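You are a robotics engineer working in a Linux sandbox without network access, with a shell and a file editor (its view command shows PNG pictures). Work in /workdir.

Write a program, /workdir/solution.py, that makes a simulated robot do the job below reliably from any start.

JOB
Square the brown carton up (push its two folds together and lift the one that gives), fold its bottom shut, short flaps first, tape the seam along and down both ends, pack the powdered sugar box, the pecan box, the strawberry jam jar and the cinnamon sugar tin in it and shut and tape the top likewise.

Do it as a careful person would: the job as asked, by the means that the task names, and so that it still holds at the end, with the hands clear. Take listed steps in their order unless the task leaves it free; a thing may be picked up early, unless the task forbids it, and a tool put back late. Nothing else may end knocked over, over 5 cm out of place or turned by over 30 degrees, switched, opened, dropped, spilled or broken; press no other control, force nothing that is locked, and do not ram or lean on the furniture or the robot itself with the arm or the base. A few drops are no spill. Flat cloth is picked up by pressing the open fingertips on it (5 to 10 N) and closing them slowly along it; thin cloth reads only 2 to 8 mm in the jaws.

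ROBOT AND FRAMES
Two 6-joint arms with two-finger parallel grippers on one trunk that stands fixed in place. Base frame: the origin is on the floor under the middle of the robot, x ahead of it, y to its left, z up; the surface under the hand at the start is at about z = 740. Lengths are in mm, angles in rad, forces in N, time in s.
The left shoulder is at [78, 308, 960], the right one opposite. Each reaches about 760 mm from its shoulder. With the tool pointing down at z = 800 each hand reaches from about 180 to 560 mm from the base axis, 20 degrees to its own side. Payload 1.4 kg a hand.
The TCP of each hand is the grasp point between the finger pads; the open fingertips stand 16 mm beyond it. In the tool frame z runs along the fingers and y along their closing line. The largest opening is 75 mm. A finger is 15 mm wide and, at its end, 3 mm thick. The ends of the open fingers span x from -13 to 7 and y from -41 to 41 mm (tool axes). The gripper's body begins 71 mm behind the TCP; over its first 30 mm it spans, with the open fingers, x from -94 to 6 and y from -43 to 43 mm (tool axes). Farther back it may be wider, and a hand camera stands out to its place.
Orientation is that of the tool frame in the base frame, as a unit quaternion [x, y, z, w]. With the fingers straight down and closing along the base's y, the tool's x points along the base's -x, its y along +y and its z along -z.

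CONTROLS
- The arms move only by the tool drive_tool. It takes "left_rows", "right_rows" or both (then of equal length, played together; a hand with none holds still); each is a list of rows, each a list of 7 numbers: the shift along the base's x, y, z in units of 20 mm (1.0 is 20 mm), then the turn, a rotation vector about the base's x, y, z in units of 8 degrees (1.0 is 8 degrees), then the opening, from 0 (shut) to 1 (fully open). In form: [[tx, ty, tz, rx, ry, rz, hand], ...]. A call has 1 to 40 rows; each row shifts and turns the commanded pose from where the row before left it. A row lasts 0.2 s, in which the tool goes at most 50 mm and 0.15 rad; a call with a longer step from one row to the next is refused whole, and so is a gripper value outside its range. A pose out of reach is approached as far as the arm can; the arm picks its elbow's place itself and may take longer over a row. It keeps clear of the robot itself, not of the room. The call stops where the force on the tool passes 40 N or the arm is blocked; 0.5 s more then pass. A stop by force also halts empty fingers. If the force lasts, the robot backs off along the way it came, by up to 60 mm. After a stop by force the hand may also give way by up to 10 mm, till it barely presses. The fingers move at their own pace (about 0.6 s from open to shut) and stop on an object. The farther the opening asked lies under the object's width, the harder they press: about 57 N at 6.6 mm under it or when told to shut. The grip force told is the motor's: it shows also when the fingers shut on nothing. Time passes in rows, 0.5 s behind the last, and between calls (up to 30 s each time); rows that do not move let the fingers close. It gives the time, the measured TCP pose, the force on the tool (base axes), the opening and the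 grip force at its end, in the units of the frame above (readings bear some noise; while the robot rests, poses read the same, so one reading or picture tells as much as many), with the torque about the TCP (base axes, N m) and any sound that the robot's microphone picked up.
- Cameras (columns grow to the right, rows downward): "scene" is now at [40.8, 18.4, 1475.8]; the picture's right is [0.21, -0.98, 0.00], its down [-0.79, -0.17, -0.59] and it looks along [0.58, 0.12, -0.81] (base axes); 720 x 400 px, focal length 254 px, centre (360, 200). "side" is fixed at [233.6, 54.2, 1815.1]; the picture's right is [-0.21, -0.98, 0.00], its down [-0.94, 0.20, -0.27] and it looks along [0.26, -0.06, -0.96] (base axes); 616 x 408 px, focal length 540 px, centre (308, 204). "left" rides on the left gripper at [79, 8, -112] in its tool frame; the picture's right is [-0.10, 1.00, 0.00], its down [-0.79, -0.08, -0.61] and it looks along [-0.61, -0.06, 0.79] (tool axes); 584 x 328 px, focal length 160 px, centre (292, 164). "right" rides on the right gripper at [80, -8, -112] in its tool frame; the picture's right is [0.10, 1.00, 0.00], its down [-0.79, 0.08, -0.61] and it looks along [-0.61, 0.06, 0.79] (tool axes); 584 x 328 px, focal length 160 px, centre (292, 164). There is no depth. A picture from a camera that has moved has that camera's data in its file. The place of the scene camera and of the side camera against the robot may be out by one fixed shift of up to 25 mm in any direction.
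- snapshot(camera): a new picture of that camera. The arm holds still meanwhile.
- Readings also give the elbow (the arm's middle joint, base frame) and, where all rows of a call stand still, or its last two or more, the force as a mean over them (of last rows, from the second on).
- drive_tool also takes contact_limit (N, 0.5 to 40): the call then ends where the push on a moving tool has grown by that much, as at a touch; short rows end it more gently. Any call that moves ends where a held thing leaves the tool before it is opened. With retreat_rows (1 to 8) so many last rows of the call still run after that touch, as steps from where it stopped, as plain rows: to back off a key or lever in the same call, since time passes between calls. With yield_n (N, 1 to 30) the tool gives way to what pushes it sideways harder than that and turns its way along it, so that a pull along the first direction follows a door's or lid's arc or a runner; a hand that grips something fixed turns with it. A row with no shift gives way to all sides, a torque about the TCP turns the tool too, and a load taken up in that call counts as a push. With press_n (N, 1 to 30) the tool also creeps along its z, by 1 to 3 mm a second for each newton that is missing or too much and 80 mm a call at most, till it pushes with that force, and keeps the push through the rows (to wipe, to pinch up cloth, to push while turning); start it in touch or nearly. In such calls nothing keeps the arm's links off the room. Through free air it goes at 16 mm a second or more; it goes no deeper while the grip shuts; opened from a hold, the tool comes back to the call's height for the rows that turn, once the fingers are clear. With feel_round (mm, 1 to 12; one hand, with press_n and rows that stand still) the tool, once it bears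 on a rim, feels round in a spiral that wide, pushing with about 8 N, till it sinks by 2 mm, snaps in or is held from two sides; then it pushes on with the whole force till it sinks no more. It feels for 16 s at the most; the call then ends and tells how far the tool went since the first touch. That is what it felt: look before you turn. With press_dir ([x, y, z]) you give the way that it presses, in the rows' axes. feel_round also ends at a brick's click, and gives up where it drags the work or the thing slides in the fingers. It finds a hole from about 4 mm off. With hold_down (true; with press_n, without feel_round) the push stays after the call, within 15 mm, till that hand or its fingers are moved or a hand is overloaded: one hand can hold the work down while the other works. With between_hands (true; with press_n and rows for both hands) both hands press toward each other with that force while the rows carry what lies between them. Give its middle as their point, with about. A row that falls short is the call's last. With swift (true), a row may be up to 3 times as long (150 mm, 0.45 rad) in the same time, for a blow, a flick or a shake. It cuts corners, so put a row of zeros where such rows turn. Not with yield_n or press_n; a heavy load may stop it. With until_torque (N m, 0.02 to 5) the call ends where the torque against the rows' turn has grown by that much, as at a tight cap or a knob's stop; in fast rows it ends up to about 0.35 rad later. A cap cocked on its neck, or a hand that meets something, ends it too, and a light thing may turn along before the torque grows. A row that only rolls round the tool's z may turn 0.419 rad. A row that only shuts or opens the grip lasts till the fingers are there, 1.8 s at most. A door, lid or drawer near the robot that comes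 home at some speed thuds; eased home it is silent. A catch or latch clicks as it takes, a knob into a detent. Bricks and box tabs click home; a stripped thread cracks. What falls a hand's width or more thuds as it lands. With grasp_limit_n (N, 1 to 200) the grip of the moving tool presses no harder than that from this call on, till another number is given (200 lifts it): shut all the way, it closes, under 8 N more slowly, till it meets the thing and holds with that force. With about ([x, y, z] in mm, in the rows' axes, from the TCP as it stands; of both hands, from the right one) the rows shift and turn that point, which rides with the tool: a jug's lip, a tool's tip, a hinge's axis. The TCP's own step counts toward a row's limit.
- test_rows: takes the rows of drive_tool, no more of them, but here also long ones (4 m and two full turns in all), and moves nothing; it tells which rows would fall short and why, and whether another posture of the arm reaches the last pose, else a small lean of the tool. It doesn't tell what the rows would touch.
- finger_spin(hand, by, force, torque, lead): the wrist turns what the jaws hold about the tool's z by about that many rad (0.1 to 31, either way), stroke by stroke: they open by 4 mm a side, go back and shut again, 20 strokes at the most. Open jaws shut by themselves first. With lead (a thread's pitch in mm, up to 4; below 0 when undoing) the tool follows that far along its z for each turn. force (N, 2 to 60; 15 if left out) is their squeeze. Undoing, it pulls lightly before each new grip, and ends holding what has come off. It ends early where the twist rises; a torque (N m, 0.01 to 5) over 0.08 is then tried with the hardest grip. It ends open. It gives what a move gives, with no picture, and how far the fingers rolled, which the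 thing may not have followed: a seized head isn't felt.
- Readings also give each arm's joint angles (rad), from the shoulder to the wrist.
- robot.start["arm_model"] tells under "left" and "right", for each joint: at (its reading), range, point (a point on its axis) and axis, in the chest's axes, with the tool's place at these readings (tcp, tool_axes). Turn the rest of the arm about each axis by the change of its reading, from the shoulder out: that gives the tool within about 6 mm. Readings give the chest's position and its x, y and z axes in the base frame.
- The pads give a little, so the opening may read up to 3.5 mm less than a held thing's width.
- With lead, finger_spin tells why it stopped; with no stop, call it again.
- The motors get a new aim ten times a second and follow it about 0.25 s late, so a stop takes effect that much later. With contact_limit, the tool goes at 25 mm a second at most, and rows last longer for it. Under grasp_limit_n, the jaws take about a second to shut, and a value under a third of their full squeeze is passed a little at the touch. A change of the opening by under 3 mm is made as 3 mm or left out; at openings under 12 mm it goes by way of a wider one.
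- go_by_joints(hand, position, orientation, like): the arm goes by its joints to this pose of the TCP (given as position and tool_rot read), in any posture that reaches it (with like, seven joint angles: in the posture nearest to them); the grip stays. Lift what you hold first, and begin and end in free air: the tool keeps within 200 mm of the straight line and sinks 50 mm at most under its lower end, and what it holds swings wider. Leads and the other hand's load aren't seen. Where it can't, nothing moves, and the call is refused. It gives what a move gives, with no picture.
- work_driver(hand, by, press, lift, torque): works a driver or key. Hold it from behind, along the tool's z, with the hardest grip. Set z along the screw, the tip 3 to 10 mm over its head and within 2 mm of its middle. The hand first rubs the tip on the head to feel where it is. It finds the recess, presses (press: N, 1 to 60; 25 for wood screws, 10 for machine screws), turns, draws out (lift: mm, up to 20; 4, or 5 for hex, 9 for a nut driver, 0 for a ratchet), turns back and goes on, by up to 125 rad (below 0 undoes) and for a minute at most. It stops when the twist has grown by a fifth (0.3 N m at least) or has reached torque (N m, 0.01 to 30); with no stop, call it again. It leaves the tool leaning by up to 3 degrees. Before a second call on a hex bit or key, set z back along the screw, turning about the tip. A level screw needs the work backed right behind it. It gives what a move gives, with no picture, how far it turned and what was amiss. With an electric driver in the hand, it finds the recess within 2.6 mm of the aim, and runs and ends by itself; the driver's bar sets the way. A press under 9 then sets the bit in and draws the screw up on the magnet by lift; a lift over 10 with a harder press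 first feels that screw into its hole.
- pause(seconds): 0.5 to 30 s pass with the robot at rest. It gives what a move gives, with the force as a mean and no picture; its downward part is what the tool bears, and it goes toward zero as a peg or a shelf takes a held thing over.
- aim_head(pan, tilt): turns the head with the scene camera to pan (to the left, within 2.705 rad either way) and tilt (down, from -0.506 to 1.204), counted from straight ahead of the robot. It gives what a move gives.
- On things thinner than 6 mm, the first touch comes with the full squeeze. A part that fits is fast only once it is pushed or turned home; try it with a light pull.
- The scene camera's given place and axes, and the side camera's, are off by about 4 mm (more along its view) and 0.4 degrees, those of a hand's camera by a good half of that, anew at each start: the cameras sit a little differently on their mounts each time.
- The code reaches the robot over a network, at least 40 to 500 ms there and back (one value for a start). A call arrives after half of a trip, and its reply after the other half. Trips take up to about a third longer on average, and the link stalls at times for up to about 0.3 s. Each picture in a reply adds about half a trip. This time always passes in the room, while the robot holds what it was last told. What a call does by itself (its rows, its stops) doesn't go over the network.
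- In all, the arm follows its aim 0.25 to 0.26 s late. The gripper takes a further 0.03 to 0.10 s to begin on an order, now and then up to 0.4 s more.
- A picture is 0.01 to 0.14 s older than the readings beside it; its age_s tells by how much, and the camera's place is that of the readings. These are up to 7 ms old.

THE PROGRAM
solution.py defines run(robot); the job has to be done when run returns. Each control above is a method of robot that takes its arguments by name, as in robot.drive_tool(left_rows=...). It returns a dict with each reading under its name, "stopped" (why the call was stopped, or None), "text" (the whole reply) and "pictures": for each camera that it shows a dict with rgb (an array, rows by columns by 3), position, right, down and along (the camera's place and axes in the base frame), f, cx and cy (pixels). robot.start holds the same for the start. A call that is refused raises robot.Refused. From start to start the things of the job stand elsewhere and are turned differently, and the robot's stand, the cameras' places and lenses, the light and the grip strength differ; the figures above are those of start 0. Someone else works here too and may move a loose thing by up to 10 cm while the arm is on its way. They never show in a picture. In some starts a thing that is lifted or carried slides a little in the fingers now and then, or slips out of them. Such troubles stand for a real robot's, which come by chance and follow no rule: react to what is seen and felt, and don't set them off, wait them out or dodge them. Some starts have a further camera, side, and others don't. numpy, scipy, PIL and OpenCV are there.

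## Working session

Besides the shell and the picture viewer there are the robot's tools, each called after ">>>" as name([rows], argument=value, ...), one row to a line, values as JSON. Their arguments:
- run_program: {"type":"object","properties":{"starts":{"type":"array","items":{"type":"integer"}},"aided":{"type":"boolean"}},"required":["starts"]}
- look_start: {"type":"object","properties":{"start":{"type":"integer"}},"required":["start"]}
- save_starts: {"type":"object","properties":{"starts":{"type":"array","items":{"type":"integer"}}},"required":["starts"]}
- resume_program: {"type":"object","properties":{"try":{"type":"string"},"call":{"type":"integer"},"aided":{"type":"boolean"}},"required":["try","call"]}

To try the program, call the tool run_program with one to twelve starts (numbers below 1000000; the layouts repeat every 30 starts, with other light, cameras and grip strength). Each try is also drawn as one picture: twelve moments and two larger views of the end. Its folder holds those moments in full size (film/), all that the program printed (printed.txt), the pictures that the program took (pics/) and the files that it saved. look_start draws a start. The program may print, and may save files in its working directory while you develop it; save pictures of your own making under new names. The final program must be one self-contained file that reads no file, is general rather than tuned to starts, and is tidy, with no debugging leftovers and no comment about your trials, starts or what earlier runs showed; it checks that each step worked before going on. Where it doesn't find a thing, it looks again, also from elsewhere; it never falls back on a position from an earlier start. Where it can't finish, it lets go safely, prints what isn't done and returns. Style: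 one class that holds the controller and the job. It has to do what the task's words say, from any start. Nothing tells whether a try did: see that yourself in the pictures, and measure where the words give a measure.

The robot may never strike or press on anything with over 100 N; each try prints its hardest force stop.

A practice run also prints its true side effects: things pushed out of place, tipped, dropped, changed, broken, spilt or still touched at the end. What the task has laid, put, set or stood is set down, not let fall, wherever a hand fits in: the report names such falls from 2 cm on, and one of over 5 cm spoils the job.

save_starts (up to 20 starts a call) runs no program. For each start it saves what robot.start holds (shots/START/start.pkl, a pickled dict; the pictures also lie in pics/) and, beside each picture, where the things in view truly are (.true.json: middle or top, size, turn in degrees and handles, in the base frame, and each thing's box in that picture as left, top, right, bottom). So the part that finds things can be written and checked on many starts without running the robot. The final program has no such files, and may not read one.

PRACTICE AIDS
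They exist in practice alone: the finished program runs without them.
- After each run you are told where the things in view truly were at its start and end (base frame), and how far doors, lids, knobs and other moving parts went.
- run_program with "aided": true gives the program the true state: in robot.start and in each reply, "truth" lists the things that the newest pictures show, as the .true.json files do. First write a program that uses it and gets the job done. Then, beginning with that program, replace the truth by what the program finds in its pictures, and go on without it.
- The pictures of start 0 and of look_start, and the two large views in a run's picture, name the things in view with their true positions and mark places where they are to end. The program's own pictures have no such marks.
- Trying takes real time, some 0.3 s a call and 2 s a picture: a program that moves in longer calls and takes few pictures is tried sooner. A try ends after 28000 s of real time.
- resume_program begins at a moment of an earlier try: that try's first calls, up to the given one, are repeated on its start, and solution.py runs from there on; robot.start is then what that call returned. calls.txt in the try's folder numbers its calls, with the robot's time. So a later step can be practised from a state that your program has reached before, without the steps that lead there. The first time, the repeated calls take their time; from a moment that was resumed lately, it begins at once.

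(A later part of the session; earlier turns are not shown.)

```bash
cd /workdir; cat src/a_head.py src/b_ctl.py
```

```text
"""Squares a flat carton, folds and tapes its bottom, packs four things, and shuts and tapes its top.

Lengths are in mm, angles in degrees and forces in N, all in the robot's base frame. In the
carton's own frame X runs along its length to the right, Y away from the robot and z up.
"""
import math
import re
from itertools import product
from types import SimpleNamespace as Record

import cv2
import numpy as np
from scipy.ndimage import map_coordinates
from scipy.spatial.transform import Rotation


def vec(*parts):
    return np.array(parts, float)


def unit(v):
    return np.asarray(v, float) / np.linalg.norm(v)


def sin(angle):
    return math.sin(math.radians(angle))


def cos(angle):
    return math.cos(math.radians(angle))


def atan2(y, x):
    return math.degrees(math.atan2(y, x))


def wrap(angle, period=360):
    return (angle + period / 2) % period - period / 2


def rot_x(a):
    return np.array([[1, 0, 0], [0, cos(a), -sin(a)], [0, sin(a), cos(a)]])


def rot_y(a):
    return np.array([[cos(a), 0, sin(a)], [0, 1, 0], [-sin(a), 0, cos(a)]])


def rot_z(a):
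    return np.array([[cos(a), -sin(a), 0], [sin(a), cos(a), 0], [0, 0, 1]])


def turn_of(rot):
    """The rotation vector of a matrix, in degrees."""
    return np.degrees(Rotation.from_matrix(rot).as_rotvec())


def turned(turn):
    """The matrix of a rotation vector in degrees."""
    return Rotation.from_rotvec(np.radians(turn)).as_matrix()


def frame(z, x):
    """Axes with the given z, and x as near to the given one as can be."""
    z = unit(z)
    x = unit(x - z * (x @ z))
    return np.column_stack([x, np.cross(z, x), z])


def tool(heading, tilt, camera):
    """Fingers down, the camera toward one heading, then the tips swung by tilt toward another."""
    return rot_z(heading) @ rot_y(-tilt) @ rot_z(camera - heading) @ np.diag([1., -1, -1])


def way(point=None, rot=None, at=(0, 0, 0), grip=None, force=None):
    """A waypoint: the tool's own point `at` comes to `point` and pushes there with `force`.

    What is left out stays as it was.
    """
    return Record(point=point, rot=rot, at=vec(*at), grip=grip, force=force)


def moved(w, shift=0, **changes):
    return Record(**{**vars(w), 'point': w.point + shift, **changes})


def block(origin, rot, low, high):
    """A solid box as (middle, axes, half sizes)."""
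    low, high = vec(*low), vec(*high)
    return origin + rot @ (low + high) / 2, rot, np.abs(high - low) / 2


def edge_points(middle, axes, half):
    """Points along the edges of a box."""
    grid = np.array(list(product(*(np.linspace(-h, h, math.ceil(h / 9) + 1) for h in half))))
    return middle + grid[(np.abs(grid) >= half - 1e-6).sum(1) >= 2] @ axes.T


UP, ZERO, LEVEL = vec(0, 0, 1), vec(0, 0, 0), np.eye(3)
TABLE = 740.
HANDS = ('left', 'right')

# The arms: joint ranges, joint stiffness (N m/rad), the tool's axes at the wrist, the fingertips.
LOW, HIGH = vec(-148, -88, 2, -88, -88, -118), vec(148, 118, 168, 88, 88, 118)
STIFFNESS = vec(80, 80, 80, 10, 10, 10)
FARTHEST_LEAD = 100.
FLANGE = rot_y(90)
TIP = vec(-3, 0, 16)
OPEN = 75.

# The carton, between its creases, and the thickness of its card.
LENGTH, WIDTH, FLAP, CARD = 204., 144., 71.5, 3.8
HINGE_INVERTED, HINGE_UPRIGHT = 178.5, 109.

# The tape gun as it lies, x along its handle toward the roller: its parts and the roller's middle.
GUN_PARTS = (((-153, -28, 16), (-20, -6, 42)), ((-21, -46, 0), (87, 62, 58)),
             ((87, -63, 0), (154, -22, 58)))
ROLLER = vec(143, -52, 29)
GUN_GRIP, GUN_TOOL = vec(-50, -17, 29), rot_y(-22) @ frame(-UP, vec(1, 0, 0))


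class Packer:
    """The controller of both arms, the cameras' measurements and the job."""

    def __init__(self, robot):
        self.robot = robot
        self.reply = robot.start
        self.arm = {}
        for hand, side in zip(HANDS, (1, -1)):
            arm = self.arm[hand] = Record(
                side=side, base=vec(*self.reply['chest position']) + vec(60, 300 * side, 0),
                grip=min(OPEN, self.reply[hand + '_grip_width']), at=ZERO, bias=ZERO,
                weight=None, cargo=[], outline=[], trim=np.zeros(6))
            self.take_over(hand)
        self.edge = None
        self.carton = None
        self.things = {}
        self.tray = None
        self.gun = None
        self.spot = None
        self.shapes = {}
        self.rips = 0

    # ------------------------------------------------------------------ the arms' model

    def solve(self, hand, point, rot):
        """The joint angles for a TCP pose, and how many degrees they keep from their limits."""
        wrist = point - rot @ vec(44, 0, 166.3) - self.arm[hand].base
        yaw = atan2(wrist[1], wrist[0])
        local = rot_z(-yaw) @ rot @ FLANGE.T
        swing = math.degrees(math.asin(np.clip(local[1, 0], -1, 1)))
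        pitch = wrap(atan2(-local[2, 0], local[0, 0]) - 60) + 60
        rest = rot_z(-swing) @ rot_y(-pitch) @ local
        out = math.hypot(wrist[0], wrist[1]) - 20 - 74 * cos(pitch)
        up = wrist[2] + 74 * sin(pitch)
        span, upper, fore = math.hypot(out, up), 264, 252.3
        bend = math.degrees(math.acos(np.clip(
            (span ** 2 - upper ** 2 - fore ** 2) / (2 * upper * fore), -1, 1)))
        shoulder = atan2(out, up) - atan2(fore * sin(bend), upper + fore * cos(bend))
        elbow = bend + 13.76
        q = vec(yaw, shoulder, elbow, pitch + 90 - shoulder - elbow, swing,
                atan2(rest[2, 1], rest[1, 1]))
        stretch = bend - 10 - max(0, span - upper - fore)
        return q, min((q - LOW).min(), (HIGH - q).min(), stretch / 2, 160 - elbow)

    def forward(self, hand, q):
        """The TCP pose for these joint angles, with each joint's place and axis."""
        place, rot, places, axes = self.arm[hand].base, LEVEL, [], []
        chain = ((rot_z, 2, 0, (20, 0, 0)), (rot_y, 1, 0, (0, 0, 264)),
                 (rot_y, 1, -90, (245, 0, 60)), (rot_y, 1, 0, (74, 0, 0)),
                 (rot_z, 2, 0, (0, 0, 0)), (rot_x, 0, 0, (166.3, 0, -44)))
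        for angle, (about, axis, zero, link) in zip(q, chain):
            places.append(place)
            axes.append(rot[:, axis])
            rot = rot @ about(angle + zero)
            place = place + rot @ link
        return place, rot @ FLANGE, np.array(places), np.array(axes)

    def torques(self, hand, q, force, at):
        """The joint torques (N m) that push with a force at a point of the tool."""
        point, rot, places, axes = self.forward(hand, q)
        return np.cross(axes, point + rot @ at - places) @ force / 1000

    def lag(self, hand, q, torque):
        """How far each joint trails its command for friction, and how far it sags."""
        point, rot, places, axes = self.forward(hand, q)
        middles = [*(places[1:4] + places[2:5]) / 2, point + rot @ vec(-40, 0, -115)]
        masses = (1.3, 1., .5, 1.)
        lever = np.zeros(6)
        for j in (1, 2, 3):
            arm = sum(m * (c - places[j]) for m, c in zip(masses[j - 1:], middles[j - 1:]))
            lever[j] = np.cross(arm, -UP) @ axes[j] / 1000
        friction = vec(.33, .77, .26, 1.23, 1, .89)
        friction += vec(0, .95, 1.45, 2.25, 0, 0) * np.abs(lever - torque / 9.8)
        return friction, vec(0, -.35 * lever[1], -.1, 0, 0, 0)

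    # ------------------------------------------------------------------ moving

    def call(self, control, **arguments):
        reply = getattr(self.robot, control)(**arguments)
        if 'left_position' in reply:
            self.reply = reply
        self.rips += len(re.findall(r'\brip\b', reply.get('text', '')))
        return reply

    def reading(self, hand):
        return (vec(*self.reply[hand + '_position']),
                Rotation.from_quat(self.reply[hand + '_tool_rot']).as_matrix())

    def joints(self, hand):
        q, side = np.degrees(self.reply[hand + '_joint angles']), self.arm[hand].side
        return vec(-side * q[0], q[1], q[3], q[4], side * (q[5] - 90), -side * q[6])

    def width(self, hand):
        return self.reply[hand + '_grip_width']

    def where(self, hand):
        """Where the hand's working point has got to."""
        point, rot = self.reading(hand)
        return point + rot @ self.arm[hand].at + self.arm[hand].bias

    def aim(self, hand):
        """The waypoint that the hand was last sent to."""
        arm = self.arm[hand]
        point, rot = self.forward(hand, arm.q)[:2]
        return way(point + rot @ arm.at + arm.bias, rot, arm.at, arm.grip, arm.force)

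    def take_over(self, hand):
        """Goes on from where the hand is, as the robot does after a stop."""
        arm = self.arm[hand]
        arm.q, arm.command, arm.force = self.joints(hand), self.reading(hand), ZERO
        arm.slack, arm.push, arm.trim = np.zeros(6), np.zeros(6), np.zeros(6)

    def posture(self, hand, w):
        return self.solve(hand, w.point - w.rot @ w.at - self.arm[hand].bias, w.rot)

    def leg(self, hand, start, end, shares, by_joints):
        """Joint angles along a straight leg, or along one that is straight in the joints."""
        first, last = self.posture(hand, start)[0], self.posture(hand, end)[0]
        if by_joints:
            return [first + (last - first) * u for u in shares]
        origin = start.point + start.rot @ (end.at - start.at)
        turn = turn_of(end.rot @ start.rot.T)
        return [self.posture(hand, way(origin + (end.point - origin) * u,
                                       turned(turn * u) @ start.rot, end.at))[0] for u in shares]

    def go(self, pace=25, rows=1, rest=1, by_joints=False, squeeze=None, **ways):
        """Takes each named hand through its waypoints, in step; pace is in mm a row.

        Returns whether the robot got through without a stop.
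        """
        ways = {hand: w if isinstance(w, list) else [w] for hand, w in ways.items()}
        now = {hand: self.aim(hand) for hand in ways}
        plan = {hand: [] for hand in ways}
        for k in range(max(map(len, ways.values()))):
            goal, count = {}, rows
            for hand, stops in ways.items():
                w, old = stops[min(k, len(stops) - 1)], now[hand]
                given = {key: value for key, value in vars(w).items() if value is not None}
                goal[hand] = new = Record(**{**vars(old), **given})
                if w.point is None:
                    new.at = old.at
                poses = [self.forward(hand, q)[:2] for q in
                         self.leg(hand, old, new, np.linspace(0, 1, 5), by_joints)]
                for (p0, r0), (p1, r1) in zip(poses, poses[1:]):
                    count = max(count, 4 * np.linalg.norm(p1 - p0) / pace,
                                4 * np.linalg.norm(turn_of(r1 @ r0.T)) / min(7, 2.5 + pace / 8))
                count = max(count, np.linalg.norm(new.force - old.force) / 2.5)
            count = math.ceil(count - 1e-3)
            shares = np.arange(1, count + 1) / count
            for hand, new in goal.items():
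                old = now[hand]
                plan[hand] += [(q, new.grip, old.force + (new.force - old.force) * u, new.at)
                               for q, u in zip(self.leg(hand, old, new, shares, by_joints), shares)]
            now = goal
        return self.play(plan, rest, squeeze)

    def row(self, hand, q, grip, force, at):
        """One row toward these joint angles, leading them by friction, sag and the wanted push."""
        arm = self.arm[hand]
        torque = self.torques(hand, q, force, at)
        if arm.weight:
            torque = torque + self.torques(hand, q, UP * arm.weight[0], arm.weight[1])
        push = np.degrees(torque / STIFFNESS)
        if force.any():
            lead = self.forward(hand, q + 1.15 * push)[0] - self.forward(hand, q)[0]
            push = push * min(1, FARTHEST_LEAD / np.linalg.norm(lead))
        arm.slack = np.clip(arm.slack + (q - arm.q + .3 * (push - arm.push)) / .12, -1, 1)
        arm.trim = arm.trim * np.exp(-np.abs(q - arm.q) / 2)
        arm.q, arm.push, arm.grip, arm.force, arm.at = q, push, grip, force, at
        friction, sag = self.lag(hand, q, torque)
        wanted = q + arm.slack * friction + sag + arm.trim + push
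        point, rot = self.forward(hand, np.clip(wanted, LOW + vec(1, 1, 16, .5, .5, .5), HIGH - .5))[:2]
        shift, turn = point - arm.command[0], turn_of(rot @ arm.command[1].T)
        share = min(1, 49 / (np.linalg.norm(shift) + 1e-9), 8.4 / (np.linalg.norm(turn) + 1e-9))
        arm.command = arm.command[0] + shift * share, turned(turn * share) @ arm.command[1]
        return [*map(float, shift * share / 20), *map(float, turn * share / 8), float(grip / OPEN)]

    def play(self, plan, rest, squeeze):
        """Sends a plan in calls of 40 rows at most. A flap that slips off a finger is no stop."""
        plan = {hand: steps + steps[-1:] * rest for hand, steps in plan.items()}
        limit = {} if squeeze is None else {'grasp_limit_n': squeeze}
        total, sent, slips = len(next(iter(plan.values()))), 0, 0
        while sent < total:
            rows = {hand + '_rows': [self.row(hand, *step) for step in steps[sent:sent + 40]]
                    for hand, steps in plan.items()}
            stop = self.call('drive_tool', **rows, **limit)['stopped'] or ''
            if 'left the tool' in stop and slips < 3:
                sent += int(stop.split('row')[1].split()[0].strip(':,')) - 1
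                for hand in HANDS:
                    arm = self.arm[hand]
                    arm.command = self.reading(hand)
                    steps = plan.get(hand, [(arm.q, arm.grip, arm.force, arm.at)] * total)
                    plan[hand] = steps[:sent] + steps[sent:sent + 1] * 2 + steps[sent:]
                total, slips = total + 2, slips + 1
            elif stop or 'out of reach' in self.reply['text']:
                for hand in HANDS if stop else plan:
                    self.take_over(hand)
                return False
            else:
                sent += 40
        return True

    def settle(self, *hands):
        """Trims the command of hands in free air till they read what was asked."""
        for _ in range(3):
            plan = {}
            for hand in hands:
                arm = self.arm[hand]
                error = np.clip(arm.q, LOW + 1, HIGH - 1) - self.joints(hand)
                miss = np.linalg.norm(self.where(hand) - self.aim(hand).point)
                if miss > 2 or np.abs(error).max() > .7:
                    large, ahead = np.abs(error) > .15, error * arm.slack > .9 * np.abs(error)
                    arm.trim = np.where(large, np.where(ahead, arm.trim + error, 0), arm.trim)
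                    arm.slack = np.where(large, np.sign(error), arm.slack)
                    plan[hand] = [(arm.q, arm.grip, arm.force, arm.at)]
            if not plan:
                return
            self.play(plan, 2, None)

    def step(self, hand, shift, pace=15, **changes):
        return self.go(pace, **{hand: moved(self.aim(hand), shift, **changes)})

    # ------------------------------------------------------------------ keeping clear

    def shape(self, hand, grip):
        """The hand as boxes and as points on them, in the tool's axes."""
        half = round(grip / 6) * 3
        if (hand, half) not in self.shapes:
            rail, lens = 65 - half * .58, 8 * self.arm[hand].side
            parts = [((-94, -rail, -101), (6, rail, -71)), ((-80, -36, -215), (-8, 36, -101)),
                     ((-8, lens - 6, -150), (70, lens + 6, -118)),
                     ((64, lens - 17, -132), (98, lens + 17, -100))]
            points = [point for part in parts for point in edge_points(*block(ZERO, LEVEL, *part))]
            for side, back in product((1, -1), (0, 10, 20, 32, 45, 59, 73, 87)):
                wide, thick = 13 + .93 * max(0, back - 5), half + 3 + .2 * back
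                points += [(x, side * thick, 16 - back) for x in np.linspace(-wide, 7, 3)]
                if back in (20, 45, 87):
                    parts.append(((-wide, side * half, 16 - back), (7, side * thick, 16 - back * .4)))
            self.shapes[hand, half] = parts, np.array(points)
        return self.shapes[hand, half]

    def hand_blocks(self, hand, w=None):
        """A hand and its forearm as an obstacle, where it is or at a waypoint."""
        w = w or self.aim(hand)
        point = w.point - w.rot @ w.at
        blocks = [block(point, w.rot, *part) for part in self.shape(hand, w.grip or 0)[0]]
        places = self.forward(hand, self.posture(hand, w)[0])[2]
        for a, b in (places[2:4], places[3:5]):
            blocks.append(block(a, frame(b - a, vec(.01, .02, 1)), (-42, -42, -20),
                                (42, 42, np.linalg.norm(b - a) + 20)))
        return blocks + [(point + w.rot @ middle, w.rot @ axes, half) for middle, axes, half in self.arm[hand].cargo]

    def load(self, hand, blocks=(), weight=None):
        """Notes what the hand now carries: boxes of the room, and their weight with its point."""
        w, arm = self.aim(hand), self.arm[hand]
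        point = w.point - w.rot @ w.at
        arm.cargo = [((middle - point) @ w.rot, w.rot.T @ axes, half) for middle, axes, half in blocks]
        arm.outline = [edge_points(*part) for part in arm.cargo]
        arm.weight = weight and (weight[0], (weight[1] - point) @ w.rot)

    def room(self, carton=True, but=None):
        """What stands about, as boxes: table, leaflet, trunk, tray, things, tape gun and carton."""
        blocks = [block(ZERO, LEVEL, (self.edge, -900, 600), (1200, 900, TABLE)),
                  block(ZERO, LEVEL, (self.edge + 370, -470, TABLE), (1200, 200, 1050)),
                  block(ZERO, LEVEL, (-200, -160, 600), (60, 160, 1400))]
        for thing in (self.tray, *self.things.values()):
            if thing is not None and thing is not but and not thing.held:
                blocks.append(block(thing.foot, rot_z(thing.yaw), thing.size * vec(-.5, -.5, 0),
                                    thing.size * vec(.5, .5, 1)))
        if self.gun is not None and self.gun is not but and not self.gun.held:
            blocks += [block(self.gun.foot, rot_z(self.gun.yaw), *part) for part in GUN_PARTS]
        return blocks + (self.carton_blocks() if carton else [])

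    @staticmethod
    def gaps(points, blocks):
        """Each point's distance from the nearest box, below 0 inside."""
        middles, axes, halves = map(np.array, zip(*blocks))
        out = np.abs((points[None] - middles[:, None]) @ axes) - halves[:, None]
        return (np.linalg.norm(np.maximum(out, 0), axis=2) + np.minimum(out.max(2), 0)).min(0)

    def clearance(self, hand, q, grip, blocks, bare=0):
        """The least gap between arm and boxes, leaving out so many mm of the fingertips."""
        point, rot, places, _ = self.forward(hand, q)
        points = self.shape(hand, grip)[1]
        points = points[points[:, 2] <= 16 - bare]
        if not bare:
            points = np.vstack([points, *self.arm[hand].outline])
        links = np.vstack([np.linspace(places[2], places[3], 7), places[4]])
        gaps = self.gaps(np.vstack([point + self.arm[hand].bias + points @ rot.T, links]), blocks)
        return min(gaps[:-8].min(), gaps[-8:].min() - 42)

    def rate(self, hand, ways, blocks=None, bare=25, floor=-1e9):
        """How well a hand can take these waypoints: the least of its reach and its clearance."""
        postures = [self.posture(hand, w) for w in ways]
        worth = min(1.5 * margin for _, margin in postures)
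        for w, (q, _) in zip(ways, postures):
            if worth > floor and w.force is not None:
                led = q + np.degrees(self.torques(hand, q, w.force, w.at) / STIFFNESS)
                worth = min(worth, 3 * (led - LOW).min() + 6, 3 * (HIGH - led).min() + 6)
            if worth > floor and blocks:
                worth = min(worth, self.clearance(hand, q, w.grip or 0, blocks, bare))
        return worth

    def choose(self, hand, options, blocks=None, bare=25, enough=20):
        """The first option (name, waypoints) that rates well enough, else the best, with its rate."""
        best = (-1e9, None, None)
        for name, ways in options:
            worth = self.rate(hand, ways, blocks, bare, best[0])
            if worth > best[0]:
                best = (worth, name, ways)
                if worth >= enough:
                    break
        return best

    def travel(self, hand, goal, pace=40):
        """Goes to a waypoint in free air, round whatever is in the way."""
        other = HANDS[hand == 'left']
        blocks = self.room() + self.hand_blocks(other)
        start = self.aim(hand)
        goal = moved(goal, force=ZERO, grip=start.grip if goal.grip is None else goal.grip)
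        first, last = self.posture(hand, start)[0], self.posture(hand, goal)[0]
        ends = [self.clearance(hand, q, goal.grip, blocks) for q in (first, last)]

        def raised(q, by):
            """The arm drawn up and in at its shoulder and elbow."""
            return q + vec(0, -by, -.2 * by, .2 * by, 0, 0)

        middle, best = (first + last) / 2, (-1e9, None)
        routes = [[]] + [[raised(middle, by)] for by in (8, 16, 26)]
        for by in (6, 14, 24):
            routes += [[raised(first, by)], [raised(last, by)], [raised(first, by), raised(last, by)],
                       [raised(first, by), raised(middle, by + 10), raised(last, by)]]
        for route in routes:
            stops = [first, *route, last]
            path = np.vstack([np.linspace(a, b, 2 + int(np.abs(b - a).max() / 6))
                              for a, b in zip(stops, stops[1:])])
            points = np.array([self.forward(hand, q)[0] for q in path])
            worth = 0
            for q, point in zip(path, points):
                wanted = min(30, *(gap + .25 * np.linalg.norm(point - end) - 1
                                   for gap, end in zip(ends, points[[0, -1]])))
                worth = min(worth, self.clearance(hand, q, goal.grip, blocks) - wanted)
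                if worth < best[0]:
                    break
            if worth > best[0]:
                best = (worth, route)
            if worth >= 0:
                break
        vias = [way(p + self.arm[hand].bias, r, grip=goal.grip, force=ZERO)
                for p, r, _, _ in (self.forward(hand, q) for q in best[1])]
        return self.go(pace, by_joints=True, **{hand: vias + [goal]})

    def park(self, hand):
        """Takes a hand aside, out of the scene camera's view of the work."""
        side = self.arm[hand].side
        self.travel(hand, way(vec(330, 440 * side, 970), tool(20 * side, 20, 180 + 20 * side)))
```

```bash
cd /workdir; cat src/d_open.py src/e_flaps.py
```

```text
    # ------------------------------------------------------------------ the carton's frame

    def at(self, x, y, z):
        """A point of the carton's frame, z above the table."""
        return self.carton.foot + rot_z(self.carton.yaw) @ vec(x, y, z)

    def along(self, x, y, z):
        return rot_z(self.carton.yaw) @ vec(x, y, z)

    def tool(self, heading, tilt, camera):
        """A tool's axes, with headings counted from the carton's X."""
        return rot_z(self.carton.yaw) @ tool(heading, tilt, camera)

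    def carton_blocks(self):
        carton, axes = self.carton, rot_z(self.carton.yaw)
        if carton.hinge:
            top = carton.hinge + 6 + FLAP * max(0, *map(cos, carton.flaps.values()))
            return [block(carton.foot, axes, (-104, -74, 0), (104, 74, top))]
        side, deep = axes @ rot_y(-carton.shear), 4 + 30 * sin(carton.shear)
        return [block(self.at(-102, 0, 4), side, (0, -127, -deep), (WIDTH, 127, 4)),
                block(self.at(102, 0, 4), side, (0, -127, -4), (WIDTH, 127, deep)),
                block(self.at(-102, 0, 4) + side[:, 0] * WIDTH, axes, (0, -127, -deep), (LENGTH, 127, 4))]

    # ------------------------------------------------------------------ squaring up

    def choose_backstop(self):
        """The left fingertips on the table at the left fold, their edge as high as its crease."""
        blocks = self.room(carton=False)[1:] + [
            block(self.carton.foot, rot_z(self.carton.yaw), (-88, -127, 0), (100, 127, 150)),
            block(ZERO, LEVEL, (0, -900, 600), (1200, 900, TABLE - 10))]
        options = ((None, [way(self.at(x, 0, 0), self.tool(heading, tilt, heading + side), TIP, 0,
                               self.along(push, 0, -5)) for x, push in ((-120, 0), (-104, 18))])
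                   for tilt, (heading, side) in product(
                       (44, 38, 50), ((20, -90), (35, -90), (5, -90), (50, -90), (-10, 90), (-25, 90))))
        return self.choose('left', options, blocks, enough=14)

    def on_fold(self, start, shear, force):
        """Carries the right fold from a waypoint on it to this shear; the hand rights itself on the way."""
        rise = self.along(cos(shear) - cos(start.shear), 0, sin(shear) - sin(start.shear)) * 140
        righting = np.cross(start.rot[:, 2], self.tool(100, start.lean, 0)[:, 2])
        turn = unit(righting) * math.degrees(math.asin(np.linalg.norm(righting)))
        return moved(start, rise, rot=turned(turn * np.interp(shear, (65, 115), (0, 1))) @ start.rot,
                     force=self.along(force[0], 0, force[1]))

    def choose_pusher(self, wider=0):
        """The right fingers at the right fold: one on the table, the other as high as the crease."""
        shear = self.carton.shear

        def ways(tilt, heading, lean):
            grip = 8.6 / sin(tilt) - 6 + wider
            start = way(self.at(102 + 140 * cos(shear), 0, 3 + 140 * sin(shear)),
                        self.tool(heading, tilt, heading + 90), (4, grip / 2 + 1.5, 16), grip)
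            start = moved(start, shear=shear, lean=lean)
            return [moved(start, self.along(20, 0, 0)), self.on_fold(start, shear + 8, (-22, 0)),
                    self.on_fold(start, 65, (-7, -3)), self.on_fold(start, 100, (-3, -10)),
                    self.on_fold(start, 135, (-2, -10))]

        options = ((option, ways(*option)) for option in product((30, 24, 36), (170, 150, 130, 115), (6, 16, 26)))
        return self.choose('right', options, self.room(carton=False)[1:], enough=12)

    def flap_pinch(self, middle, axes, slant, x, back=0., dip=5., grip=0.):
        """The left fingers on the upper near flap of a tube with this middle and these axes."""
        rot = rot_z(slant) @ rot_y(dip) @ frame(vec(1, 0, 0), vec(0, 1, 0))
        return way(middle + axes @ (vec(x, -113, 72) - rot[:, 2] * back), axes @ rot, grip=grip)

    def choose_pinch(self):
        middle, axes = self.at(0, 0, 74), rot_z(self.carton.yaw)
        upright = self.spot.foot + UP * 127, rot_z(self.spot.yaw) @ rot_x(-90)
        options = (((slant, x, dip), [self.flap_pinch(middle, axes, slant, x, 85, dip + 3, 60),
                                      self.flap_pinch(middle, axes, slant, x, 0, dip),
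                                      self.flap_pinch(*upright, slant, x, 0, 0)])
                   for dip, x, slant in product((5, 14), (-35, -55), (30, 38, 22, 46)))
        return self.choose('left', options, self.room(carton=False)[1:], enough=10)

    def outline(self):
        return np.array([self.at(x, y, 5) for x in range(-100, 241, 34) for y in range(-127, 128, 42)])

    def rate_place(self, floor):
        """How well the flat carton can be opened, bent over and stood up where it lies."""
        leaning = np.array([self.at(-104 - z, y, z) for z in (10, 30, 50) for y in range(-127, 128, 32)])
        others = self.room(carton=False)[1:]
        worth = min(self.gaps(self.outline(), others).min() + 4, self.gaps(leaning, others).min() - 8,
                    min(self.at(-120, 0, 0)[0], self.at(272, 0, 0)[0]) - self.edge - 10,
                    self.carton.foot[0] - self.edge - 70)
        for choice in (self.choose_pinch, self.choose_backstop, self.choose_pusher):
            if worth > floor:
                worth = min(worth, choice()[0])
        return worth

    def as_if(self, shift, turn, question, *arguments):
        """Answers a question about the carton as if it were shifted and turned."""
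        home = self.carton
        self.carton = Record(**{**vars(home), 'foot': home.foot + shift, 'yaw': home.yaw + turn})
        answer = question(*arguments)
        self.carton = home
        return answer

    def slide_path(self, shift, turn):
        """The stops (shift, turn) of a slide that keeps the carton off other things, and its rate."""
        others, best = self.room(carton=False)[1:], (-1e9, None)
        now = min(10, self.gaps(self.outline(), others).min())
        for via in (shift / 2, shift * vec(1, 0, 0), shift * vec(0, 1, 0)):
            for early in (turn / 2, 0, turn):
                stops = np.array([(0, 0, 0, 0), (*via, early), (*shift, turn)])
                places = np.vstack([np.linspace(a, b, 5)[1:] for a, b in zip(stops, stops[1:])])
                outlines = np.vstack([self.as_if(p[:3], p[3], self.outline) for p in places])
                worth = self.gaps(outlines, others).min() - now + 15
                if worth > best[0]:
                    best = (worth, [(via, early), (shift, turn)])
                if worth >= 14:
                    return best
        return best

    def choose_press(self, hand, x, path):
        """Fingertips over the flat carton, on it, and on it at each stop of a slide."""
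        spots = [self.as_if(*stop, self.at, x, -25, 6) for stop in [(ZERO, 0), *path]]
        heading = -45 if hand == 'left' else 10
        options = ((None, [way(p, tool(heading, tilt, heading + 180), TIP, 0)
                           for p in (spots[0] + UP * 40, *spots)]) for tilt in range(0, 49, 8))
        return self.choose(hand, options, self.room(carton=False)[1:], enough=12)

    def better_place(self):
        """The shortest slide of the flat carton that leaves room and reach for both hands."""
        yaw, best = self.carton.yaw, (min(14, self.rate_place(-1e9)), None)
        turns = {0, *(wrap(goal - yaw) for goal in (-100, -88) if abs(goal - yaw) > 10)}
        moves = [(2.5 + math.hypot(x, y) / 50 + abs(turn) / 12, vec(x, y, 0), turn)
                 for x, y, turn in product(range(-125, 51, 25), range(-150, 126, 25), turns)]
        for cost, shift, turn in sorted(moves, key=lambda move: move[0]):
            if 14 - cost <= best[0]:
                break
            worth = min(14, self.as_if(shift, turn, self.rate_place, best[0] + cost))
            if worth - cost > best[0]:
                clear, path = self.slide_path(shift, turn)
                if min(worth, clear) - cost > best[0] and (not turn or self.choose_press('left', -55, path)[0] >= 8):
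                    best = (min(worth, clear) - cost, path)
        return best[1]

    def slide_flat(self):
        """Slides the flat carton, under the fingertips, to where both hands can work on it."""
        for _ in range(3):
            path = self.better_place()
            if not path:
                return
            both = self.choose_press('left', -55, path)[0] >= 8
            presses, ways = {'left': -55, 'right': 150} if both else {'right': 60}, {}
            for hand, x in presses.items():
                above, *stops = self.choose_press(hand, x, path)[2]
                self.travel(hand, above)
                press = -4.5 * UP
                ways[hand] = [stops[0], way(force=press)]
                for a, b in zip(stops, stops[1:]):
                    slide = b.point - a.point
                    ways[hand] += [way(force=press + 3.5 * slide / max(10, np.linalg.norm(slide))), b]
                ways[hand].append(way(force=press))
            self.settle(*presses)
            self.go(8, **ways)
            self.let_go(**{hand: UP * 50 for hand in presses})
            for hand in presses:
                self.park(hand)
            self.look()

    def skim(self, **moves):
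        """Feels for the table with these hands (waypoint, shift), then skims over it by the shifts."""
        self.go(6, **{hand: [moved(w, -3 * UP, force=ZERO), way(force=-2.5 * UP)] for hand, (w, _) in moves.items()})
        level = {hand: moved(w, UP * (self.where(hand) - w.point)[2], force=ZERO) for hand, (w, _) in moves.items()}
        self.go(5, **{hand: [moved(w, UP * 2), moved(w, UP * 2 + moves[hand][1]),
                             moved(w, moves[hand][1], force=-4 * UP)] for hand, w in level.items()})

    def let_go(self, **shifts):
        """Ends all pushing where these hands are, and draws them off by the given shifts."""
        here = {hand: moved(self.aim(hand), self.where(hand) - self.aim(hand).point, force=ZERO)
                for hand in shifts}
        self.go(12, **{hand: [w, moved(w, shifts[hand] / 5), moved(w, shifts[hand])] for hand, w in here.items()})

    def push_folds(self, push, wider):
        """Pushes the two folds together, lifts the right one as it gives, and bends the tube over."""
        stop, pusher = moved(self.choose_backstop()[2][0], force=ZERO), self.choose_pusher(wider)[2][0]
        self.travel('left', moved(stop, UP * 60))
        self.travel('right', moved(pusher, UP * 60))
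        self.go(15, left=moved(stop, UP * 22), right=moved(pusher, UP * 22))
        self.settle('left', 'right')
        self.look('left', 'right')
        if pusher.shear < 12:
            self.skim(left=(stop, self.along(20, 0, 0)), right=(pusher, self.along(-26, 0, 0)))
        else:
            self.skim(left=(stop, self.along(18, 0, 0)))
            self.go(5, right=[moved(pusher, UP * 4), moved(pusher, self.along(-24, 0, 4))])

        def carry(*stages):
            """Takes the fold through (shear, push, press); tells how much it lags behind the last."""
            self.go(6, left=[way(force=self.along(.7 * push, 0, -5)) for _, push, _ in stages],
                    right=[self.on_fold(start, max(shear, start.shear), (-push, -press))
                           for shear, push, press in stages])
            return (self.where('right') - self.aim('right').point) @ self.along(1, 0, 0)

        start = moved(pusher, self.along(-22, 0, 0))
        carry((0, 10 if pusher.shear < 12 else 5, 1))
        start = moved(start, self.where('right') - start.point)
        if start.shear < 12 and (carry((10, 10, 0), (10, push, 0), (10, push, 0)) < -30
                                 or carry((17, 15, 0), (25, 12, 1), (45, 8.5, 2)) > 10):
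            carry((3, 7, 0))
        elif carry((60, 7, 3), (75, 6, 4), (90, 4.5, 6), (92, 3.5, 11)) > 22:
            carry((40, 0, 0))
        else:
            return self.bend_over(start, stop)
        self.let_go(left=self.along(-20, 0, 50), right=self.along(40, 0, 45))

    def bend_over(self, start, stop):
        """Presses the upright tube's corner far past square, so that it springs back to square."""
        start = moved(start, self.along(1, 0, 0) * ((self.where('right') - self.aim('right').point)
                                                    @ self.along(.5, 0, 0)))
        self.go(15, left=[way(force=ZERO), moved(stop, self.along(-10, 0, 70)),
                          moved(stop, self.along(-130, 0, 150))])
        self.go(7, right=[self.on_fold(start, shear, (push, -10))
                          for shear, push in ((105, -3), (120, -2), (130, -1.5), (137, -1.5))])
        self.go(7, right=[self.on_fold(start, shear, (-1, -3)) for shear in (128, 115, 100)])
        self.let_go(right=self.along(15, 0, 50))

    def square_up(self):
        for push, wider in ((19, 0), (26, 0), (26, -4), (26, 4), (26, 0)):
            self.push_folds(push, wider)
            self.park('right')
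            self.look(shear=(88, 2, 35))
            if self.carton.shear > 76:
                return
            if self.rate_place(-1e9) < -8:
                break
        raise RuntimeError('the flat carton does not open')

    def stand_up(self, hinge):
        """Takes the lying carton by its upper near flap and stands it on the work spot, near end up."""
        def lying():
            return self.at(140 * cos(self.carton.shear), 0, 74), rot_z(self.carton.yaw)

        slant, x, dip = self.choose_pinch()[1]
        self.travel('left', self.flap_pinch(*lying(), slant, x, 85, dip + 3, 60))
        self.settle('left')
        self.look('left')
        self.go(8, left=self.flap_pinch(*lying(), slant, x, 0, dip, 60))
        self.go(rows=4, left=way(grip=0), squeeze=200)
        middle, turn, tail, path = lying()[0], wrap(self.spot.yaw - self.carton.yaw), hinge - 51.5, []
        for u in np.linspace(0, 1, 7):
            tilted = rot_z(self.carton.yaw + turn * u) @ rot_x(-90 * u)
            place = middle + (self.spot.foot - middle) * u
            place[2] = TABLE + tail * sin(90 * u) + 74 * cos(90 * u) + 25
            path.append(self.flap_pinch(place, tilted, slant, x, 0, dip * (1 - u)))
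        self.go(12, left=path)
        self.go(5, left=self.flap_pinch(self.spot.foot + UP * (tail + 5), tilted, slant, x, 0, 0))
        self.carton = Record(foot=self.spot.foot, yaw=self.spot.yaw, shear=85, hinge=hinge,
                             flaps=dict(left=0, right=0, near=0, far=0))
        self.look()
        if not self.carton.hinge:
            raise RuntimeError('the carton does not stand')
        for _ in range(2):
            if np.linalg.norm(self.carton.foot - self.spot.foot) > 9 or abs(self.carton.yaw - self.spot.yaw) > 4:
                held, back = self.aim('left'), rot_z(self.spot.yaw - self.carton.yaw)
                goal = moved(held, self.spot.foot + back @ (held.point - self.carton.foot) - held.point,
                             rot=back @ held.rot)
                self.go(5, left=[moved(held, UP * 22), moved(goal, UP * 22), goal])
                self.look()
        for _ in range(2):
            if self.carton.shear < 86:
                self.pull_square()
                self.look()
        self.go(rows=4, left=way(grip=50))
        self.step('left', self.along(-50, 0, 60))
        self.park('left')
        self.look()

    def pull_square(self):
        """While the left hand holds the far flap, the right one draws the near right corner past square."""
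        top, x = self.carton.hinge + FLAP, 100 - 45 * cos(self.carton.shear)
        stops = [(x - 28, -38, top + 30), (x - 28, -38, top - 22), (132, -42, top - 22), (75, -40, top - 22),
                 (70, -38, top + 30)]
        options = ((None, [way(self.at(*stop), self.tool(heading, tilt, camera), TIP, 0) for stop in stops])
                   for tilt, heading, camera in product((15, 25, 35), (60, 90), (-60, -90, -120)))
        above, *ways = self.choose('right', options, self.hand_blocks('left'), enough=12)[2]
        self.travel('right', above)
        self.go(6, right=ways)
        self.park('right')

    # ------------------------------------------------------------------ folding the flaps

    def on_short_flap(self, side, angle, grip=OPEN, out=0., push=1.):
        """The right hand astride a short flap's crease, its inner finger bearing on the flap.

        While the flap is steep the finger's sloping back cams its edge over, so that the push is
        mostly downward and the light carton stays put.
        """
        inward = vec(-side, 0, 0)
        up_flap, off_flap = (inward * sin(angle) + UP * cos(angle),
                             UP * sin(angle) - inward * cos(angle))
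        if angle < 45:
            tip = up_flap * FLAP - unit(inward + UP) * 18
        else:
            tip = up_flap * np.interp(angle, (45, 90), (FLAP - 18, 56))
        tip = vec(side * LENGTH / 2, -30, self.carton.hinge) + tip + off_flap * 3.5 + UP * out
        lean = np.interp(angle, (58, 112), (36, 0))
        rot = rot_y(-side * lean) @ tool(90, np.interp(angle, (45, 130), (14 - 7 * side, 3)), -90)
        slant = np.interp(angle, (0, 55, 90), (16, 20, 0))
        force = (inward * sin(slant) - UP * cos(slant)) * push * np.interp(
            angle, (0, 20, 45, 70, 100, 160), (3.3, 4, 6.5, 7.5, 4, 1.5))
        return way(self.at(*tip), rot_z(self.carton.yaw) @ rot, (-3, side * (grip / 2 + 1.5), 16), grip,
                   self.along(*force))

    def fold_short(self, side):
        """Folds a short flap far into the carton, so that it springs back to level."""
        name = 'right' if side > 0 else 'left'
        start = self.carton.flaps[name]
        self.travel('right', self.on_short_flap(side, start, out=35, push=0))
        self.settle('right')
        self.look('right')
        self.go(6, right=self.on_short_flap(side, start, push=0))
        for part in ((12, 25), (35, 45, 60), (75, 95)):
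            self.go(5, right=[self.on_short_flap(side, max(a, start)) for a in part])
        if side * (self.where('right') - self.aim('right').point) @ self.along(1, 0, 0) > 18:
            self.let_go(right=UP * 70)
        else:
            self.go(4, right=[self.on_short_flap(side, a, grip) for a, grip in ((120, 56), (140, 44), (160, 26))])
            self.go(6, right=[self.on_short_flap(side, 140, 42), self.on_short_flap(side, 117, 54, push=0)])
            self.go(12, right=[self.on_short_flap(side, 80, 54, 35, 0), self.on_short_flap(side, 45, 54, 55, 0)])
            self.carton.flaps[name] = 92
        self.look()

    def fold_shorts(self):
        """Folds first the flap whose push squares the carton; lying in it, that one keeps it square."""
        sides = dict(left=-1, right=1)
        for name in sorted(sides, key=lambda name: sides[name] * (90.5 - self.carton.shear)):
            for _ in range(3):
                if self.carton.flaps[name] < 78:
                    self.fold_short(sides[name])
            if self.carton.flaps[name] < 72:
                raise RuntimeError(f'the {name} short flap does not stay down')

    def on_long_flap(self, side, angle, back=0., lift=0., grip=0., press=0.):
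        """The left fingers round the left end of a long flap that is folded by this angle."""
        fold = rot_x(side * angle)
        point = vec(-88 - back, side * WIDTH / 2, self.carton.hinge + 4 + lift) + fold @ vec(0, 0, 50)
        return way(self.at(*point), rot_z(self.carton.yaw) @ fold @ tool(0, 82, 180), grip=grip, force=-press * UP)

    def presser(self, y, up, press=0., grip=0., x=77.):
        """The right hand's farther fingertip on the right end of the long flaps."""
        rot = self.tool(100, 16, 195) if x < 100 else self.tool(75, 38, 215)
        side = np.sign(rot[:, 1] @ self.along(0, 1, 0))
        return way(self.at(x, y, self.carton.hinge + 6 + up), rot, (-3, side * grip / 2, 16), grip, -press * UP)

    def keeper(self, up, press=0., back=0.):
        """The left fingertips on both long flaps, astride the seam."""
        return way(self.at(-60 - back, 0, self.carton.hinge + 6 + up), self.tool(0, 49, 180), (7, 0, 16), 30,
                   -press * UP)

    def roll_long(self, side, press):
        """Pinches a long flap and rolls it over as far as the lower finger lets it."""
        name = 'far' if side > 0 else 'near'
        start = self.carton.flaps[name]
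        self.travel('left', self.on_long_flap(side, start, 60, grip=40))
        self.settle('left')
        self.look('left')
        self.go(10, left=self.on_long_flap(side, start, grip=40))
        self.go(rows=4, left=way(grip=0), squeeze=200)
        self.go(10, left=[self.on_long_flap(side, a, press=press) for a in np.linspace(start, 74, 7)])
        self.carton.flaps[name] = 74

    def leave_long(self, side):
        self.go(rows=4, left=self.on_long_flap(side, 72, 0, 3, 16))
        self.go(10, left=self.on_long_flap(side, 72, 55, 3, 16))

    def fold_longs(self):
        """Folds both long flaps, the right hand holding each in turn, and leaves the left one on both."""
        self.roll_long(1, 4.5)
        self.look()
        if not self.carton.hinge or self.carton.flaps['far'] < 55:
            raise RuntimeError('the far long flap does not fold')
        self.travel('right', self.presser(10, 55, x=125))
        self.go(10, right=[self.presser(20, 38), self.presser(20, 14), self.presser(20, 14, 5)])
        self.leave_long(1)
        self.go(5, right=self.presser(20, 0, 11))
        self.carton.flaps['far'] = 88
        self.roll_long(-1, 1.5)
        self.go(6, right=[self.presser(23, 34, 5), *(self.presser(23, 34, 5, grip) for grip in (14, 28, 42))], rows=2)
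        self.go(6, right=self.presser(21, 14, 10, 42))
        self.leave_long(-1)
        self.go(5, right=self.presser(21, 0, 16, 42))
        self.carton.flaps.update(near=88, far=88)
        self.go(12, left=[self.on_long_flap(-1, 72, 75, 40, 16), self.keeper(45, back=30), self.keeper(22)])
        self.look('left')
        self.go(5, left=self.keeper(0))
        self.go(rows=5, left=self.keeper(0, 9), right=self.presser(21, 0, 0, 42))
        self.go(12, right=[self.presser(21, 30, 0, 42), self.presser(0, 55, 0, 42, 125)])
        self.look()
```

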